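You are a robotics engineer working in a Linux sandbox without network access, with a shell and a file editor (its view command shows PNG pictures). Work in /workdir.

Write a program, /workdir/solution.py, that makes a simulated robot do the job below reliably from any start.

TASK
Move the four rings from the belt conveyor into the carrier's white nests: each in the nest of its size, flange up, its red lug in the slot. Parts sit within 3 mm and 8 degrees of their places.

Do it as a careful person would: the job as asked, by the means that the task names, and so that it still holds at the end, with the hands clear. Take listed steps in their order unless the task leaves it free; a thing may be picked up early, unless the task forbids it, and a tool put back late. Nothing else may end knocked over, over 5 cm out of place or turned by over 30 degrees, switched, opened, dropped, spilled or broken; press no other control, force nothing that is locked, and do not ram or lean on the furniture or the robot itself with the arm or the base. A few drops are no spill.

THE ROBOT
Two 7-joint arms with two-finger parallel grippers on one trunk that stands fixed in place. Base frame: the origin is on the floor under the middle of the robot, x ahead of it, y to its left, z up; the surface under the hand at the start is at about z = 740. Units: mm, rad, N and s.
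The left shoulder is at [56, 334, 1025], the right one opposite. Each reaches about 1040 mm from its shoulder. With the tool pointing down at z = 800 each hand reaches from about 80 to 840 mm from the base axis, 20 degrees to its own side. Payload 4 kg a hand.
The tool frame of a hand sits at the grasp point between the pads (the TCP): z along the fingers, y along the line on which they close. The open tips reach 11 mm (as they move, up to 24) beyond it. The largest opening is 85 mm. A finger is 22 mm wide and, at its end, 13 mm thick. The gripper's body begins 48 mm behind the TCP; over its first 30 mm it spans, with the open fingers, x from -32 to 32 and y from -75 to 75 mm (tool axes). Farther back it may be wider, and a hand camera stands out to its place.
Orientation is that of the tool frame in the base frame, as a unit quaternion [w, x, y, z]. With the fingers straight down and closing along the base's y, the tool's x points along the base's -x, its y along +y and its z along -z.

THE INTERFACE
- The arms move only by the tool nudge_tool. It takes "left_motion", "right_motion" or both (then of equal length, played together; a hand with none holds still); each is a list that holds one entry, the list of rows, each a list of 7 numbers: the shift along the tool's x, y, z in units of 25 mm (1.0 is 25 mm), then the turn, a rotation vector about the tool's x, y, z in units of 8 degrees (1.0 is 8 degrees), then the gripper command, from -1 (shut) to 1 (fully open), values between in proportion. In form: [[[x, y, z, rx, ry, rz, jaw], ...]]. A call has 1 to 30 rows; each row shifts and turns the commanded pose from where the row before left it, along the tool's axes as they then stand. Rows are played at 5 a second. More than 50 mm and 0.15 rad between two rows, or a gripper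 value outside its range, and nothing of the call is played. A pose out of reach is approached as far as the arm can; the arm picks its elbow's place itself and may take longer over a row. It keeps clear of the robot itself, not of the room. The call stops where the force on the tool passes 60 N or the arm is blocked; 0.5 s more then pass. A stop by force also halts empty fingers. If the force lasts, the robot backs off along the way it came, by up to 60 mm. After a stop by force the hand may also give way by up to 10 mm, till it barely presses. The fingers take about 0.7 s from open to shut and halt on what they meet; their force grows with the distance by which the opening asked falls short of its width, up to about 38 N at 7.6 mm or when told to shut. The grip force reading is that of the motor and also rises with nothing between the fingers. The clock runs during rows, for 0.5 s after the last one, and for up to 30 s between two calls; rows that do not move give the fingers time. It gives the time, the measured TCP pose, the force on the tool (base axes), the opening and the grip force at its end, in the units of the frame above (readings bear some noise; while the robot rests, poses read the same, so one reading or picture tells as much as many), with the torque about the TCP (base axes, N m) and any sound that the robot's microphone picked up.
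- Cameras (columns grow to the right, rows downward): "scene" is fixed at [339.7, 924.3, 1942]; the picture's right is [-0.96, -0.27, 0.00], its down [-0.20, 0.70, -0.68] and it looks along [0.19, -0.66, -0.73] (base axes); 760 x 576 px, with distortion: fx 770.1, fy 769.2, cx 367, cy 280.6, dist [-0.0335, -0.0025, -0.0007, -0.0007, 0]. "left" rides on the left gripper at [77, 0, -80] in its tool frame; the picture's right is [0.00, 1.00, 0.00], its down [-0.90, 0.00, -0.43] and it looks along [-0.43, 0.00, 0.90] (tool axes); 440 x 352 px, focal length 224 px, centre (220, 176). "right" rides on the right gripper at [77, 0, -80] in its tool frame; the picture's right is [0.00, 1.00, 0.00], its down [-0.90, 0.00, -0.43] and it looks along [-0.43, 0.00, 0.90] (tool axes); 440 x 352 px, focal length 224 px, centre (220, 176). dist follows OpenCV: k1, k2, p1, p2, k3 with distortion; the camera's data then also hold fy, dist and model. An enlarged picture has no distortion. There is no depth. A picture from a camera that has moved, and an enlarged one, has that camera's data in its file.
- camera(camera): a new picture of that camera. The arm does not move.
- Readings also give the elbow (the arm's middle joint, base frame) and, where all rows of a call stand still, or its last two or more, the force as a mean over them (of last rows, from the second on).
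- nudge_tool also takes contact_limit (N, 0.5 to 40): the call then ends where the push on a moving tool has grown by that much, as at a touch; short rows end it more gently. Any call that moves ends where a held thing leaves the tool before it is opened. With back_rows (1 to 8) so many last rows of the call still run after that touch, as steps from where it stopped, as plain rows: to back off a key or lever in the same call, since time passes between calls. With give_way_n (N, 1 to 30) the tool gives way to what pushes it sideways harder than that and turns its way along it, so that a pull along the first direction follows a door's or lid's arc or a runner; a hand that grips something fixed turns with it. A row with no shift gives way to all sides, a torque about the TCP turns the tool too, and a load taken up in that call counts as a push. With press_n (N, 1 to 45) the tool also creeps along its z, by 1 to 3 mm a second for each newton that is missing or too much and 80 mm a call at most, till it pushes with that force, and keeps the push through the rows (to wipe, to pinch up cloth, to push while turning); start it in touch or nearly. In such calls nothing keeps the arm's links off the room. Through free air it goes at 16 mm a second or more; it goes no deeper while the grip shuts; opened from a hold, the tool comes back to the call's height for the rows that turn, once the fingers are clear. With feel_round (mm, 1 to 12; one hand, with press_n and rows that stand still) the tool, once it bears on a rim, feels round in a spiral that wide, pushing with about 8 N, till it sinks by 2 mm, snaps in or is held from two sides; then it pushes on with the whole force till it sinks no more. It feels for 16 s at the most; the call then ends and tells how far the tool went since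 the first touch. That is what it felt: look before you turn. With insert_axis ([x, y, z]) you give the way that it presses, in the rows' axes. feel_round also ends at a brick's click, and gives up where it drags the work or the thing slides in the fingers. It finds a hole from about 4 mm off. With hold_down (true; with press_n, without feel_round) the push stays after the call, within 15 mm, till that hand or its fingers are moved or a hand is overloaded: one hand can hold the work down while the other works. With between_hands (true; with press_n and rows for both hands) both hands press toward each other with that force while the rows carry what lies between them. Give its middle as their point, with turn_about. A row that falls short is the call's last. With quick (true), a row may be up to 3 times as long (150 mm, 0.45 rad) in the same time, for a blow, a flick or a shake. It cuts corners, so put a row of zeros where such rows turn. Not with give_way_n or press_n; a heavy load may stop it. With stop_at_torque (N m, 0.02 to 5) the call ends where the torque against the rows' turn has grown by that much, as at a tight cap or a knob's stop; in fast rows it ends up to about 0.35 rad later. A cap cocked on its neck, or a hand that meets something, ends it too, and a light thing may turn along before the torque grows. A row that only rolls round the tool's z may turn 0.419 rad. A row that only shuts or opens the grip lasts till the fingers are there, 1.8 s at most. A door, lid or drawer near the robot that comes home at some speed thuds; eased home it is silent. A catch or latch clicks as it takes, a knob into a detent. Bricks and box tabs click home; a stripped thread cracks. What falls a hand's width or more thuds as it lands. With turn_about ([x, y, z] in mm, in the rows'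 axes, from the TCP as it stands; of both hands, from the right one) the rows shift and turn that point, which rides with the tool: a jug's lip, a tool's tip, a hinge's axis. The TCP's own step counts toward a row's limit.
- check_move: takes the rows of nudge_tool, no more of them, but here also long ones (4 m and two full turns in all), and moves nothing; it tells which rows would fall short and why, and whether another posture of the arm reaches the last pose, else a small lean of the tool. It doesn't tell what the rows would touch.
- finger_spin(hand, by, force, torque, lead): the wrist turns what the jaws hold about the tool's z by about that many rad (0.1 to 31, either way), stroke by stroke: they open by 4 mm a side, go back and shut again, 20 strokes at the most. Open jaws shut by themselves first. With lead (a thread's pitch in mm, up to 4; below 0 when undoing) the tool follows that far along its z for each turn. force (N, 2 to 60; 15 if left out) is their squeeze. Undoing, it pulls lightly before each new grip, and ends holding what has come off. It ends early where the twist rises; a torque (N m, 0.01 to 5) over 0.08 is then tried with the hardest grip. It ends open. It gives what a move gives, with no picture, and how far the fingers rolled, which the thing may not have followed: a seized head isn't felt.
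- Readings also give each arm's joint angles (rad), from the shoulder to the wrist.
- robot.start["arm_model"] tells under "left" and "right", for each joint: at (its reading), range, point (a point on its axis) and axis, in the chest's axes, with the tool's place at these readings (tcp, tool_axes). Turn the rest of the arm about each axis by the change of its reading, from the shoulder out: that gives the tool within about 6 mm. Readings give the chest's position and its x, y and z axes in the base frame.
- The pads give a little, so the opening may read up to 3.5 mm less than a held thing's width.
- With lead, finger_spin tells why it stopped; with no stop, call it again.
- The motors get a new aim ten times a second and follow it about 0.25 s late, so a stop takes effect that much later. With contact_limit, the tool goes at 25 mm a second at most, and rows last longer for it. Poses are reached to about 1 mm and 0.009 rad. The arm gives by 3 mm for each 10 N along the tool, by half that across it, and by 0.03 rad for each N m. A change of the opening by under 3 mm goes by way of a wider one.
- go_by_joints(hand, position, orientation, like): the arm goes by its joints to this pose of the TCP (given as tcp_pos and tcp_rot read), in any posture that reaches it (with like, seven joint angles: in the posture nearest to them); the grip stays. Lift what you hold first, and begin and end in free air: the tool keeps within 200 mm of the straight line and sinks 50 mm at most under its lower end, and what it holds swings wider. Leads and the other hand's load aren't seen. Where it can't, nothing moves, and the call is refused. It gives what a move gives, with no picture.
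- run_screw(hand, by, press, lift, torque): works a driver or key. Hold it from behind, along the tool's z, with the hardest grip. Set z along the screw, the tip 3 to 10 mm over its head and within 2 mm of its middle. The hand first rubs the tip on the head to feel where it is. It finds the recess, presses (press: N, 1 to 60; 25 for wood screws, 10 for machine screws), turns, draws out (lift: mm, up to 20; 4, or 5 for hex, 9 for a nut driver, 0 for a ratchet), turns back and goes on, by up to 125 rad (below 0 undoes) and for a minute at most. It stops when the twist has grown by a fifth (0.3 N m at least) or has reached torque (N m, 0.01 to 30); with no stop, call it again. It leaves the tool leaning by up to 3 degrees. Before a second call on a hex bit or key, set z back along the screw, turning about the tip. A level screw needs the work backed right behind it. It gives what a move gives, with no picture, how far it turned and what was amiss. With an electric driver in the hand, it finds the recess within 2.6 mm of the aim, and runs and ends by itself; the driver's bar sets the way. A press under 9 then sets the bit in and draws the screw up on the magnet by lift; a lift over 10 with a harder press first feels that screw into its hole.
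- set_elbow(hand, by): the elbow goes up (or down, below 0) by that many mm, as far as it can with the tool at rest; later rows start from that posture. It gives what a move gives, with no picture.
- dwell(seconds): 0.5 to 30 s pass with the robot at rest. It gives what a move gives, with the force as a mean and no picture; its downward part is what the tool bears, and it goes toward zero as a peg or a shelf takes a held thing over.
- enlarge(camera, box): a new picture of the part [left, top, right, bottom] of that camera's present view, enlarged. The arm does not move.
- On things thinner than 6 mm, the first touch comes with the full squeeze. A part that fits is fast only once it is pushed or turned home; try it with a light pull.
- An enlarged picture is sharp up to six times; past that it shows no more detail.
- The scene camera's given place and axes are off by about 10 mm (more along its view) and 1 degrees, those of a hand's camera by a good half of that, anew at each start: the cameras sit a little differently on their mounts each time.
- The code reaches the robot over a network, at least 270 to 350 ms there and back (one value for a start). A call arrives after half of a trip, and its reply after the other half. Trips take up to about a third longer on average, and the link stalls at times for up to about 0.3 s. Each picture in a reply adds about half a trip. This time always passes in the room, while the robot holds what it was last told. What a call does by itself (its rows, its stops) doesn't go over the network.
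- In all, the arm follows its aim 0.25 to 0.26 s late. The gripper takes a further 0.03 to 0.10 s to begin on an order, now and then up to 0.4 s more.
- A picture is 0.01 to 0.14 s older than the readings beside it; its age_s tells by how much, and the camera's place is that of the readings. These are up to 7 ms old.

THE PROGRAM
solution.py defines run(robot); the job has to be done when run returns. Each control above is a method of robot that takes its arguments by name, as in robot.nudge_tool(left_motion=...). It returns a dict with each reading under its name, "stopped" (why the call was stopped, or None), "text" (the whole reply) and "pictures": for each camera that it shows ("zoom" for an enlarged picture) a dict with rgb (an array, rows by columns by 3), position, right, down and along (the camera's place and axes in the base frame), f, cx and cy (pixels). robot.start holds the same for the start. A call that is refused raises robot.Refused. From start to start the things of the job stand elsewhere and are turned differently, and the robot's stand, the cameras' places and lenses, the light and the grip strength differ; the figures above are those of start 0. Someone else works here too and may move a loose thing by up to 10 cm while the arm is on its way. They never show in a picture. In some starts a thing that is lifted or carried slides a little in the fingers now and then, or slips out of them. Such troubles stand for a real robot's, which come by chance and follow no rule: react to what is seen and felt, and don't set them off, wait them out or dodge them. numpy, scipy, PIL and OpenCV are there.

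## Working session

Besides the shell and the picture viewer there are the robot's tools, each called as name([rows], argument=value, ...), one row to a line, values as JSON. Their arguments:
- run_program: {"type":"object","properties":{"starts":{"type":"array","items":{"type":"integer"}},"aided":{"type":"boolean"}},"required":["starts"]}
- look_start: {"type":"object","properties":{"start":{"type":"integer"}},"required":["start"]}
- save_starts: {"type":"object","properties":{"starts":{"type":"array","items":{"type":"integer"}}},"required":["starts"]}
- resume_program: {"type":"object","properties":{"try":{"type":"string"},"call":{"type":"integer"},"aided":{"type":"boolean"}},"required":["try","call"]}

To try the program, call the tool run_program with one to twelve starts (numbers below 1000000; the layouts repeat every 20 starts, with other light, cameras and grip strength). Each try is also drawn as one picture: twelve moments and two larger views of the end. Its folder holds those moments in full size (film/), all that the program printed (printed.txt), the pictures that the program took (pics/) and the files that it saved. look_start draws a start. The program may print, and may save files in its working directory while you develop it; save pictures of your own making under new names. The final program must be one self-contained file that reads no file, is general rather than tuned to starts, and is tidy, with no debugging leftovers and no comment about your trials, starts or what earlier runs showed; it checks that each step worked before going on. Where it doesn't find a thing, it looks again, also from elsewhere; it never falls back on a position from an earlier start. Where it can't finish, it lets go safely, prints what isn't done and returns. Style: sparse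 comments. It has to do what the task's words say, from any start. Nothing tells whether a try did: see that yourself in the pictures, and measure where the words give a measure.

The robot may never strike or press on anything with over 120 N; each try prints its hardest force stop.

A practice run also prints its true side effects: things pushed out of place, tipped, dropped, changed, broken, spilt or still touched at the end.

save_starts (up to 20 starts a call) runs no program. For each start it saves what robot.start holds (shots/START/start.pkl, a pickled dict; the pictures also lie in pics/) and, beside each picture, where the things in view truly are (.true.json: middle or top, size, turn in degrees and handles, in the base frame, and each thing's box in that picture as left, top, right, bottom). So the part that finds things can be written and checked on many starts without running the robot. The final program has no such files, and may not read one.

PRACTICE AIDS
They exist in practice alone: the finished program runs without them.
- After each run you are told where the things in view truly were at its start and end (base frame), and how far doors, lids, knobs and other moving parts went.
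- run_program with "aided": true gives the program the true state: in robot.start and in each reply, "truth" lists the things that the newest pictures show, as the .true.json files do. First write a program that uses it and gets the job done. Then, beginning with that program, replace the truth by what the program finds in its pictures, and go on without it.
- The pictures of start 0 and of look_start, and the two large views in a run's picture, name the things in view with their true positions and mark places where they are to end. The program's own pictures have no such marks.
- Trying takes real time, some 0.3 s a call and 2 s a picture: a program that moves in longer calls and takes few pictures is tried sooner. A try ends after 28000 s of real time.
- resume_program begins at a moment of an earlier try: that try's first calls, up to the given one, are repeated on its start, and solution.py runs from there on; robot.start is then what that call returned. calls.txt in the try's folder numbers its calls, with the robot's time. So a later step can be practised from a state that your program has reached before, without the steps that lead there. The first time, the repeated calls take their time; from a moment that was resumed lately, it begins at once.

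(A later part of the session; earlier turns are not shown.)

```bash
        for size, pose in self.rings.items():
            if size != without:
                view.explain(RINGS[size], pose)
        return view

    # ---- finding things

    def find_nests(self):
        first = [arm.view_of(arm.lens) for arm in self.arms]
        found = []
        for count, view in enumerate(itertools.chain(first, map(self.look_down, self.sweep(np.array([500, 0]))))):
            found += spot_nests(view).items()
            self.nests = {size: fit.pose for size, fit in distinct(found, lambda fit: fit.quality).items()}
            if count > 0 and len(self.nests) == 4:
                return
        raise Setback("the carrier's four nests weren't found")

    def calibrate_camera(self, arm):
        self.use(arm)
        for height in (150, 180, 130):
            sense, sightings = np.sign(arm.wrist_roll) or 1, []
            for roll in (125, 15, -95):
                arm.travel(arm.rolled(self.carrier[:3, 3] + [0, 25 * arm.outward, height], sense * roll * DEG))
                view = arm.look()
                fits = {size: fit for size, fit in spot_nests(view).items() if apart(fit.pose, self.nests[size]) < 35}
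                sightings += [(view, fits)] if len(fits) > 1 else []
            result = calibrate(sightings, self.nests) if len(sightings) > 1 else None
            if result:
                arm.mount = arm.mount @ result[0]
                self.nests.update(result[1])
                return
        raise Setback(f"the {arm.side} camera's views of the nests don't agree")

    def take_in(self, view):
        """Note the rings that stand on the belt, with a close look at each that is new or has moved."""
        def on_belt(place, within):
            return self.belt is None or abs(apply(inv(self.belt), place)[0]) < within

        for cap in cap_spots(view):
            known = [view.project(apply(pose, RINGS[size].cap)) for size, pose in self.rings.items()]
            if on_belt(cap, 75) and all(np.linalg.norm(view.project(cap) - k) > 8 * view.scale(cap) for k in known):
                for size, fit in spot_rings(self.arm.zoom(cap, 60)).items():
                    if on_belt(fit.pose[:3, 3], 45):
                        self.note(size, upright(*fit.pose[:2, 3], BELT + RING_HEIGHT, yaw_of(fit.pose)))

    def survey(self):
        """Find the carrier, true up both cameras on it, and find the conveyor and the rings."""
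        self.find_nests()
        views = []
        for arm in self.arms:
            self.calibrate_camera(arm)
            for y in (110, 330):
                views.append(self.look_down(apply(self.carrier, [100, y * arm.outward, 0]), arm=arm))
                self.take_in(views[-1])
        for place in self.sweep(np.array([700, 0])):
            found = spot_belt(views, self.carrier)
            if found:
                self.belt, self.belt_half = found
                self.barrier = spot_barrier(views, self.belt, self.rings.values())
                return
            views.append(self.look_down(place))
        raise Setback("the conveyor wasn't found")

    def inspect(self, size, middle, guess=None, needed=0.7):
        """A close look for a ring in any attitude. Notes it and returns whether it is there."""
        view = self.explain(self.arm.zoom(middle, RINGS[size].radius + 22), size)
        terrain, slack = self.terrain(size), 4 + np.linalg.norm(middle - view.eye) / 40
        fit = locate(view, size, middle, lambda pose: terrain.bears(apply(pose, ring_points(size)[:-4]), slack), guess)
        if fit is None:
            return False
        agrees = guess is not None and apart(fit.pose, guess) < 6 and fit.pose[:3, 2] @ guess[:3, 2] > 0.98
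        if fit.quality < (0.55 if agrees else needed):
            return False
        self.note(size, level(view, size, fit.pose))
        return True

    def hunt(self, view, size, near, needed):
        """Look through a wide picture for a ring in any attitude."""
        terrain = self.terrain(size)
        spots = apply(self.belt, corners(np.arange(-300, 100, 60), np.arange(-600, 601, 60), [0]))
        spots = np.vstack([spots] + [pose[:3, 3] for pose in self.rings.values()])
        spots[:, 2] = terrain.ground(spots) + 21
        spots = spots[view.shows(view.project(spots)) & (np.linalg.norm(spots - view.eye, axis=1) < 430)]
        self.explain(view, size)
        found = [(merit, apply(pose, MIDDLE)) for spot in spots for merit, pose in scan(view, size, spot, 33)]
        found.sort(key=lambda item: np.linalg.norm(item[1][:2] - near[:2]) / 4000 - item[0])
        tried = []
        for merit, middle in found:
            if merit > 0.24 and len(tried) < 4 and all(np.linalg.norm(middle - other) > 20 for other in tried):
                tried.append(middle)
                if self.inspect(size, middle, needed=needed):
                    return

    def search(self, size, near, needed):
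        for place in [near[:2] - [40, 0]] + self.sweep(near):
            view = self.look_down(place, BELT + 220)
            self.take_in(view)
            if size not in self.rings:
                self.hunt(view, size, near, needed)
            if size in self.rings:
                return
        raise Setback("it isn't to be seen")

    def refresh(self, size):
        """Look again at a ring and its neighbours."""
        self.take_in(self.arm.look())
        pose = self.rings.get(size)
        if pose is None or not self.inspect(size, apply(pose, MIDDLE), pose):
            self.rings.pop(size, None)
            raise Setback("it is no longer where it was")

    def see_held(self, view, size, hold):
        """The pose of a ring between the fingers, where it may have slid or pivoted; None if unclear."""
        def between(pose):
            middle = apply(inv(view.tool) @ pose, MIDDLE)
            skew = (inv(view.tool) @ pose)[1, 2] - inv(hold)[1, 2]
            return abs(middle[1]) < 10 and np.linalg.norm(middle) < 45 and abs(skew) < 0.3

        guess = view.tool @ inv(hold)
        fit = locate(self.explain(view, size), size, apply(guess, MIDDLE), between, guess)
        return fit.pose if fit is not None and fit.quality > 0.58 else None

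    # ---- planning

    def free_spots(self, size, terrain):
        """Level places with room round them, on the belt and on the table beyond the carrier's ends."""
        along = np.arange(70 - self.belt_half, self.belt_half - 70, 40)
        spots = np.vstack([apply(self.belt, corners([0], along, [0])),
                           apply(at_height(self.carrier, TABLE), corners([10], (-300, -265, 265, 300), [0]))])
        return spots[terrain.ground(spots, RINGS[size].radius + 24) < spots[:, 2] + 4]

    def destinations(self, arm, size, hold, start, stage, terrain):
        """(cost, tool pose) for each way to put the held ring down at this stage, the cheapest first."""
        if stage == SEAT:
            tools = (self.seat(size) @ hold)[None]
            costs = np.where(tilt_of(tools @ DOWN) < 33 * DEG, arm.strain(shift(z=50) @ tools) / 2, np.inf)
        else:
            hinge, angle = unit(np.cross(hold[2, :3], [0, 0, -1])), tilt_of(hold @ DOWN)
            stands = np.array([upright(*spot, yaw * DEG) for spot in self.free_spots(size, terrain)
                               for yaw in range(0, 360, 20)]).reshape(-1, 4, 4)
            tools, costs = [], []
            for extra, tilt in enumerate(stage):
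                attitude = DOWN @ turn(*hinge * (angle - tilt))
                points = apply(attitude @ inv(hold), ring_points(size))
                tools.append(stands @ shift(*-points[:, :2].mean(0), -points[:, 2].min()) @ attitude)
                rings = tools[-1] @ inv(hold)
                awkward = 6 * np.maximum(rings[:, 0, 2], 0) if stage == LIE else apart(rings, self.nests[size]) / 60
                costs.append(4 * extra + awkward + apart(rings, start) / 40 + abs(stands[:, 2, 3] + 30 - start[2, 3]) / 20)
            tools, costs = np.concatenate(tools), np.concatenate(costs)
        costs = costs + arm.strain(tools) + abs(arm.posture(tools).roll - arm.posture(start).roll) / 2
        hand = hand_points(2 * RINGS[size].radius, 2 * RINGS[size].radius + 12)
        for i in np.argsort(costs)[:60]:
            room = terrain.clearance(apply(shift(z=3) @ tools[i], hand)) if costs[i] < np.inf else 0
            if room > (2.5 if stage == SEAT else 8):
                yield costs[i] + 2 * max(0, 6 - room), tools[i]

    def route(self, arm, size, hold, start, goal, terrain):
        """Tool poses that carry a ring to just above goal, low over whatever it passes; None if out of reach."""
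        ring = apply(inv(hold), ring_points(size))
        points = np.vstack([ring, hand_points(2 * RINGS[size].radius)])
        margin = 8 if max(tilt_of(start @ inv(hold)), tilt_of(goal @ inv(hold))) < 25 * DEG else 18
        swing, end = arm.swing(start, goal), at_height(goal, start[2, 3])
        (xa, ya, z), (xb, yb, _) = apply(inv(self.carrier), [start[:3, 3], end[:3, 3]])
        options = []
        for via in [[]] + [apply(self.carrier, [[xa, y, z], [xb, y, z]]) for y in np.linspace(ya, yb, 4)]:
            poses = np.array([start] + glide(start, end, 15, swing, via))
            swept = apply_each(poses, points)
            lifts = (terrain.ground(swept, 12) + margin - swept[..., 2]).max(1)
            steps = np.arange(len(poses))
            poses[:, 2, 3] += (lifts - 20 * np.maximum(abs(steps - steps[:, None]) - 1, 0)).max(1)
            carried = apply_each(poses, ring)
            fall = carried[..., 2].min(1) - terrain.ground(carried.mean(1))
            if arm.posture(poses).spare.min() > 10:
                last = shift(z=lifts[-1]) @ end
                options.append(((1 + (fall / 20) ** 2).sum(), list(poses), last))
        if not options:
            return None
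        _, poses, last = min(options, key=lambda option: option[0])
        return glide(start, poses[0], 12) + poses[1:] + glide(poses[-1], last, 12)

    def way(self, size, hold, start, stages):
        """The best stage that the arm can reach with this hold: the stage, the tool's goal and the route."""
        arm, terrain = self.arm, self.terrain(size)
        for stage in stages:
            for _, goal in itertools.islice(self.destinations(arm, size, hold, start, stage, terrain), 0, 24, 3):
                route = self.route(arm, size, hold, start, goal, terrain)
                if route and arm.can_follow([start] + route + [goal]):
                    return stage, goal, route
        raise Setback("there is no place to take it to with this grip")

    def plan(self, size):
        """The arm and the grip that take the ring farthest toward its nest."""
        terrain, grips = self.terrain(size), grips_of(size)
        holds = np.array([grip.hold for grip in grips])
        tools = self.rings[size] @ holds
        costs = np.array([arm.strain(tools) + arm.strain(shift(z=50) @ tools) / 2 for arm in self.arms])
        costs += np.array([grip.cost for grip in grips]) + 20 * abs(tools[:, 2, 1])
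        for arm, row in zip(self.arms, costs):
            row -= 4 * ((apart(tools, arm.pose) < 15) & (angle_between(tools, arm.pose) < 12 * DEG))
            for tool in [tool for other, tool in self.spurned if other is arm]:
                row += 25 * ((apart(tools, tool) < 15) & (angle_between(tools, tool) < 20 * DEG))
        for stage in (SEAT, STAND, LIE):
            lean = np.min([abs(tilt_of(holds @ DOWN) - tilt) for tilt in stage or [0]], 0) / DEG
            least = costs + np.where(lean < (33 if stage == SEAT else 73), lean / 6 + np.maximum(lean - 45, 0) / 4, np.inf)
            rated = []
            for a, g in zip(*np.unravel_index(np.argsort(least, None), least.shape)):
                if least[a, g] == np.inf or len(rated) >= (40 if stage == SEAT else 25):
                    break
                arm, grip = self.arms[a], grips[g]
                room = terrain.clearance(apply(tools[g], hand_points(grip.width, grip.opening)))
                if room > 2:
                    for cost, goal in itertools.islice(self.destinations(arm, size, grip.hold, tools[g], stage, terrain), 1):
                        rated.append((costs[a, g] + cost + 2 * max(0, 6 - room), Plan(arm, grip, tools[g]), goal))
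            for _, plan, goal in sorted(rated, key=lambda item: item[0]):
                if self.route(plan.arm, size, plan.grip.hold, plan.tool, goal, terrain):
                    return plan
        raise Setback("no grip reaches it")

    # ---- handling

    def above(self, size, plan, gap):
        """The plan's tool pose, raised till the finger tips are gap above the ring."""
        top = apply(self.rings[size], ring_points(size))[:, 2].max()
        return shift(z=top + gap - (plan.tool @ shift(z=tip_reach(plan.grip.opening)))[2, 3]) @ plan.tool

    def approach(self, size):
        """Bring a hand over the ring and look again. Returns the plan, or None if the ring is in its nest."""
        plan = self.plan(size)
        for _ in range(6):
            self.spurned.append((plan.arm, plan.tool))
            self.use(plan.arm).opening = plan.grip.opening
            self.arm.travel(self.above(size, plan, 24))
            self.refresh(size)
            self.spurned.pop()
            if self.seated(size):
                return None
            plan = self.plan(size)
            if plan.arm is self.arm and apart(plan.tool, self.arm.pose) < 12 \
                    and angle_between(plan.tool, self.arm.pose) < 17 * DEG:
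                self.spurned.append((plan.arm, plan.tool))
                self.way(size, plan.grip.hold, plan.tool, (SEAT, STAND, LIE))
                return plan
        raise Setback("it keeps moving")

    def pick(self, size, plan):
        arm, grip = plan.arm, plan.grip
        arm.opening = grip.opening
        arm.line(self.above(size, plan, 10), pace=10)
        if arm.line(plan.tool, pace=4, contact_limit=6):
            raise Setback("the fingers met something on their way down")
        middle = apply(self.rings[size], MIDDLE)
        seen = self.see_held(arm.zoom(middle, RINGS[size].radius + 20), size, inv(self.rings[size]) @ arm.pose)
        if seen is None or np.linalg.norm(apply(seen, MIDDLE) - middle) > 8:
            raise Setback("it isn't between the fingers")
        error = apply(seen, MIDDLE) - apply(arm.pose @ inv(grip.hold), MIDDLE)
        if np.hypot(*error[:2]) > 1.5:
            arm.line(shift(*error[:2]) @ arm.pose, contact_limit=6)
        arm.set_opening(0)
        if not -4.5 < arm.width - grip.width < 7:
            arm.set_opening(grip.opening)
            raise Setback("the fingers didn't close on it")
        arm.hold, self.spurned = inv(seen) @ arm.pose, []
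        del self.rings[size]
        arm.line(shift(z=10) @ arm.pose, pace=5)

    def gauge(self, size, *places):
        """See how the ring sits in the fingers now, in a picture that also shows these places."""
        arm = self.arm
        view = arm.zoom([apply(arm.pose @ inv(arm.hold), MIDDLE), *places], RINGS[size].radius + 16)
        held = self.see_held(view, size, arm.hold)
        arm.hold = arm.hold if held is None else inv(held) @ view.tool
        return view

    def sight(self, size):
        """Gauge the held ring and find its nest in the same picture. Returns the nest's pose."""
        view = self.gauge(size, self.nests[size][:3, 3])
        view.cover(apply(view.tool @ inv(self.arm.hold), ring_points(size) * [1.06, 1.06, 1.03]))
        guesses = [self.nests[size] @ shift(x, y) for x, y in itertools.product((-3, 0, 3), repeat=2)]
        nest = best_fit(view, NESTS[size], guesses, (3, 3, 1.5, 0.005, 0.005, 0.02))
        return nest.pose if nest.quality > 0.5 and apart(nest.pose, self.nests[size]) < 7 else self.nests[size]

    def insert(self, size):
        arm, foot = self.arm, shift(z=-RING_HEIGHT)
        for _ in range(3):
            for _ in range(4):
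                nest = self.sight(size)
                error = step_between(nest @ shift(z=5), arm.pose @ inv(arm.hold) @ foot)
                if np.hypot(*error[:2]) < 0.7 and abs(error[2]) < 4 and np.linalg.norm(error[3:]) < 1.5 * DEG:
                    break
                poised = nest @ shift(z=RING_HEIGHT + 5) @ arm.hold
                if tilt_of(poised @ DOWN) > 38 * DEG or arm.line(poised, pace=5, contact_limit=8):
                    raise Setback("it can't be brought square over its nest")
            arm.line(nest @ shift(z=RING_HEIGHT - NEST_HEIGHT - 2) @ arm.hold, pace=2.5, contact_limit=14)
            self.gauge(size)
            reached = inv(nest) @ arm.pose @ inv(arm.hold) @ foot
            if reached[2, 3] < 4.5 - NEST_HEIGHT and tilt_of(reached) < 5 * DEG:
                return
            arm.line(shift(z=8 - reached[2, 3]) @ arm.pose, pace=6)
        raise Setback("it doesn't go into its nest")

    def let_go(self, size):
        arm = self.arm
        self.rings[size] = arm.pose @ inv(arm.hold)
        arm.set_opening(arm.width + 14)
        arm.line(shift(z=50) @ arm.pose, pace=12)

    def deliver(self, size, stages):
        """Put the held ring into its nest or, failing that, down where it can be gripped anew."""
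        arm = self.arm
        for _ in range(2):
            self.gauge(size)
            stage, goal, route = self.way(size, arm.hold, arm.pose, stages)
            arm.follow(route)
            if stage == SEAT:
                self.insert(size)
                break
        else:
            arm.line(shift(z=-6) @ goal, pace=3, contact_limit=5)
        self.let_go(size)

    def recover(self, size):
        """Get the hand empty after a setback."""
        arm = self.arm
        for careful in (True, False):
            try:
                if arm.hold is not None and careful:
                    self.deliver(size, (STAND, LIE))
                elif arm.hold is not None:
                    arm.line(at_height(arm.pose, TABLE + 10), pace=4, contact_limit=5)
                    self.let_go(size)
            except Setback as setback:
                print(f"{NAMES[size]} ring: {setback}")

    def load(self, size):
        near, searches = self.belt[:3, 3], [0.7, 0.58]
        for _ in range(14):
            try:
                if size not in self.rings:
                    needed = searches.pop(0)
                    self.search(size, near, needed)
                    searches.insert(0, needed)
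                plan = None if self.seated(size) else self.approach(size)
                if plan is None:
                    return
                self.pick(size, plan)
                self.deliver(size, (SEAT, STAND, LIE))
                pose = self.rings[size]
                if not self.inspect(size, apply(pose, MIDDLE), pose):
                    del self.rings[size]
                    raise Setback("it isn't where it was put down")
            except Setback as setback:
                print(f"{NAMES[size]} ring: {setback}")
                self.recover(size)
                if not searches:
                    return
                near = near if len(searches) == 1 else self.arm.pose[:3, 3]

    def check(self):
        """A last look at every nest. Returns the sizes that aren't in theirs."""
        self.look_down(apply(self.carrier, [-30, 0, 0]), BELT + 210)
        for size in range(4):
            seat = self.seat(size)
            if self.seated(size) and not self.inspect(size, apply(seat, MIDDLE), seat):
                del self.rings[size]
        return [size for size in range(4) if not self.seated(size)]

    def work(self):
        self.survey()
        for _ in range(3):
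            for size in range(4):
                self.load(size)
            if not self.check():
                break
        for arm in self.arms:
            arm.park()


def run(robot):
    Job(robot).work()
E
python3 - <<'E'
s=open('/workdir/dev/p3_job.py').read()
s=s.replace('''    def look_down(self, place, height=BELT + 260):
        """Bring the nearer hand's camera above place, or as near as it gets, and take a picture."""
        arm, options = self.use(self.nearest_arm(place)), []''','''    def look_down(self, place, height=BELT + 260, arm=None):
        """Bring a hand's camera above place, or as near as it gets, and take a picture."""
        arm, options = self.use(arm or self.nearest_arm(place)), []''')
open('/workdir/dev/p3_job.py','w').write(s)
E
cat > t_plan.py <<'E'
import json, re, time, sys
from core import *
np.set_printoptions(precision=1, suppress=True)
txt=open('../runs/002_start4/printed.txt').read().split('\n')[1]
import pickle
class R: pass
def mk(s):
    r=R(); r.start=pickle.load(open(f'../shots/{s}/start.pkl','rb')); r.start['arm_model']=json.loads(txt)
    r.check_move=lambda **k: {'text':''}
    T={}
    for c in ('scene','left','right'):
        for t in json.load(open(f'../shots/{s}/pics/000_{c}.true.json'))['things']: T[t['name']]=t
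    j=Job(r); c=T['nest carrier']['centre']
    j.nests={k:upright(c[0],c[1]+(50,-150,150,-50)[k],NEST_TOP,(0,90,-90,180)[k]*DEG) for k in range(4)}
    j.rings={k:upright(*T[NAMES[k]+' lugged ring']['centre'][:2],834,T[NAMES[k]+' lugged ring']['yaw']*DEG) for k in range(4)}
    j.belt=upright(c[0]+160,c[1],BELT,0); j.belt_half=385; j.barrier=-350
    return j
if __name__=='__main__':
  for s in range(20):
    j=mk(s);o=[];t0=time.time()
    for k in range(4):
        try:
            p=j.plan(k);j.arm=p.arm;st,g,r=j.way(k,p.grip.hold,p.tool,(SEAT,STAND,LIE))
            o.append(f"{p.arm.side[0]} c{p.grip.cost:.0f} l{tilt_of(p.tool@DOWN)/DEG:.0f} st{len(st)} n{len(r)} z{max(x[2,3] for x in r):.0f}")
        except Setback as e: o.append('FAIL')
        j.rings[k]=j.seat(k)
    print(s,' | '.join(o),f'{time.time()-t0:.1f}s')
E
./build.sh && python3 t_plan.py
```

```text
0 r c0 l0 st0 n24 z849 | l c0 l12 st0 n46 z848 | l c0 l0 st0 n19 z847 | r c1 l0 st0 n22 z846 0.7s
1 r c0 l0 st0 n17 z849 | l c0 l0 st0 n44 z848 | l c0 l0 st0 n32 z878 | l c1 l0 st0 n23 z846 0.4s
2 r c9 l0 st0 n43 z889 | l c0 l6 st0 n44 z848 | r c0 l0 st0 n42 z878 | r c1 l0 st0 n22 z846 0.7s
3 r c5 l0 st0 n39 z861 | l c1 l0 st0 n42 z848 | r c0 l0 st0 n31 z847 | r c1 l0 st0 n23 z846 0.4s
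4 r c0 l0 st0 n27 z849 | l c1 l0 st0 n43 z848 | l c0 l0 st0 n14 z847 | r c1 l0 st0 n14 z846 0.4s
5 r c0 l0 st0 n27 z849 | l c1 l0 st0 n34 z848 | r c0 l0 st0 n29 z847 | r c1 l0 st0 n18 z846 0.4s
6 r c0 l0 st0 n31 z849 | l c0 l0 st0 n37 z879 | r c7 l6 st0 n48 z875 | l c1 l0 st0 n18 z846 0.6s
7 r c0 l0 st0 n20 z849 | l c1 l0 st0 n46 z879 | r c1 l0 st0 n34 z847 | l c0 l0 st0 n31 z846 0.4s
8 r c2 l0 st0 n37 z849 | l c0 l6 st0 n17 z848 | l c0 l18 st0 n30 z847 | l c1 l0 st0 n33 z846 0.5s
9 r c0 l0 st0 n30 z849 | l c5 l0 st0 n42 z848 | l c0 l0 st0 n20 z847 | l c0 l0 st0 n26 z846 0.4s
10 r c1 l0 st0 n30 z849 | l c0 l0 st0 n34 z848 | r c0 l0 st0 n30 z847 | l c0 l0 st0 n36 z846 0.5s
11 r c0 l0 st0 n38 z880 | l c0 l18 st0 n36 z848 | r c0 l0 st0 n36 z847 | r c2 l12 st0 n34 z846 0.5s
12 r c1 l0 st0 n31 z849 | r c0 l6 st0 n37 z848 | r c0 l0 st0 n22 z863 | r c1 l0 st0 n22 z846 0.5s
13 r c1 l0 st0 n27 z849 | l c1 l0 st0 n36 z848 | r c1 l0 st0 n31 z878 | r c1 l0 st0 n22 z846 0.4s
14 r c0 l0 st0 n33 z876 | l c1 l0 st0 n44 z848 | r c2 l0 st0 n36 z847 | l c0 l0 st0 n18 z846 0.5s
15 r c4 l0 st0 n40 z871 | r c1 l0 st0 n34 z848 | r c2 l0 st0 n29 z878 | r c1 l0 st0 n19 z846 0.5s
16 r c0 l0 st0 n31 z849 | l c0 l6 st0 n35 z848 | r c0 l0 st0 n30 z847 | l c0 l0 st0 n39 z846 0.5s
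17 r c0 l0 st0 n25 z849 | l c1 l0 st0 n45 z848 | l c0 l0 st0 n27 z847 | l c0 l0 st0 n40 z846 0.5s
18 r c0 l0 st0 n35 z849 | r c0 l0 st0 n34 z848 | l c0 l0 st0 n18 z863 | r c1 l0 st0 n22 z846 0.4s
19 r c0 l0 st0 n35 z849 | l c1 l0 st0 n41 z848 | l c0 l0 st0 n32 z863 | l c0 l0 st0 n25 z846 0.5s
```

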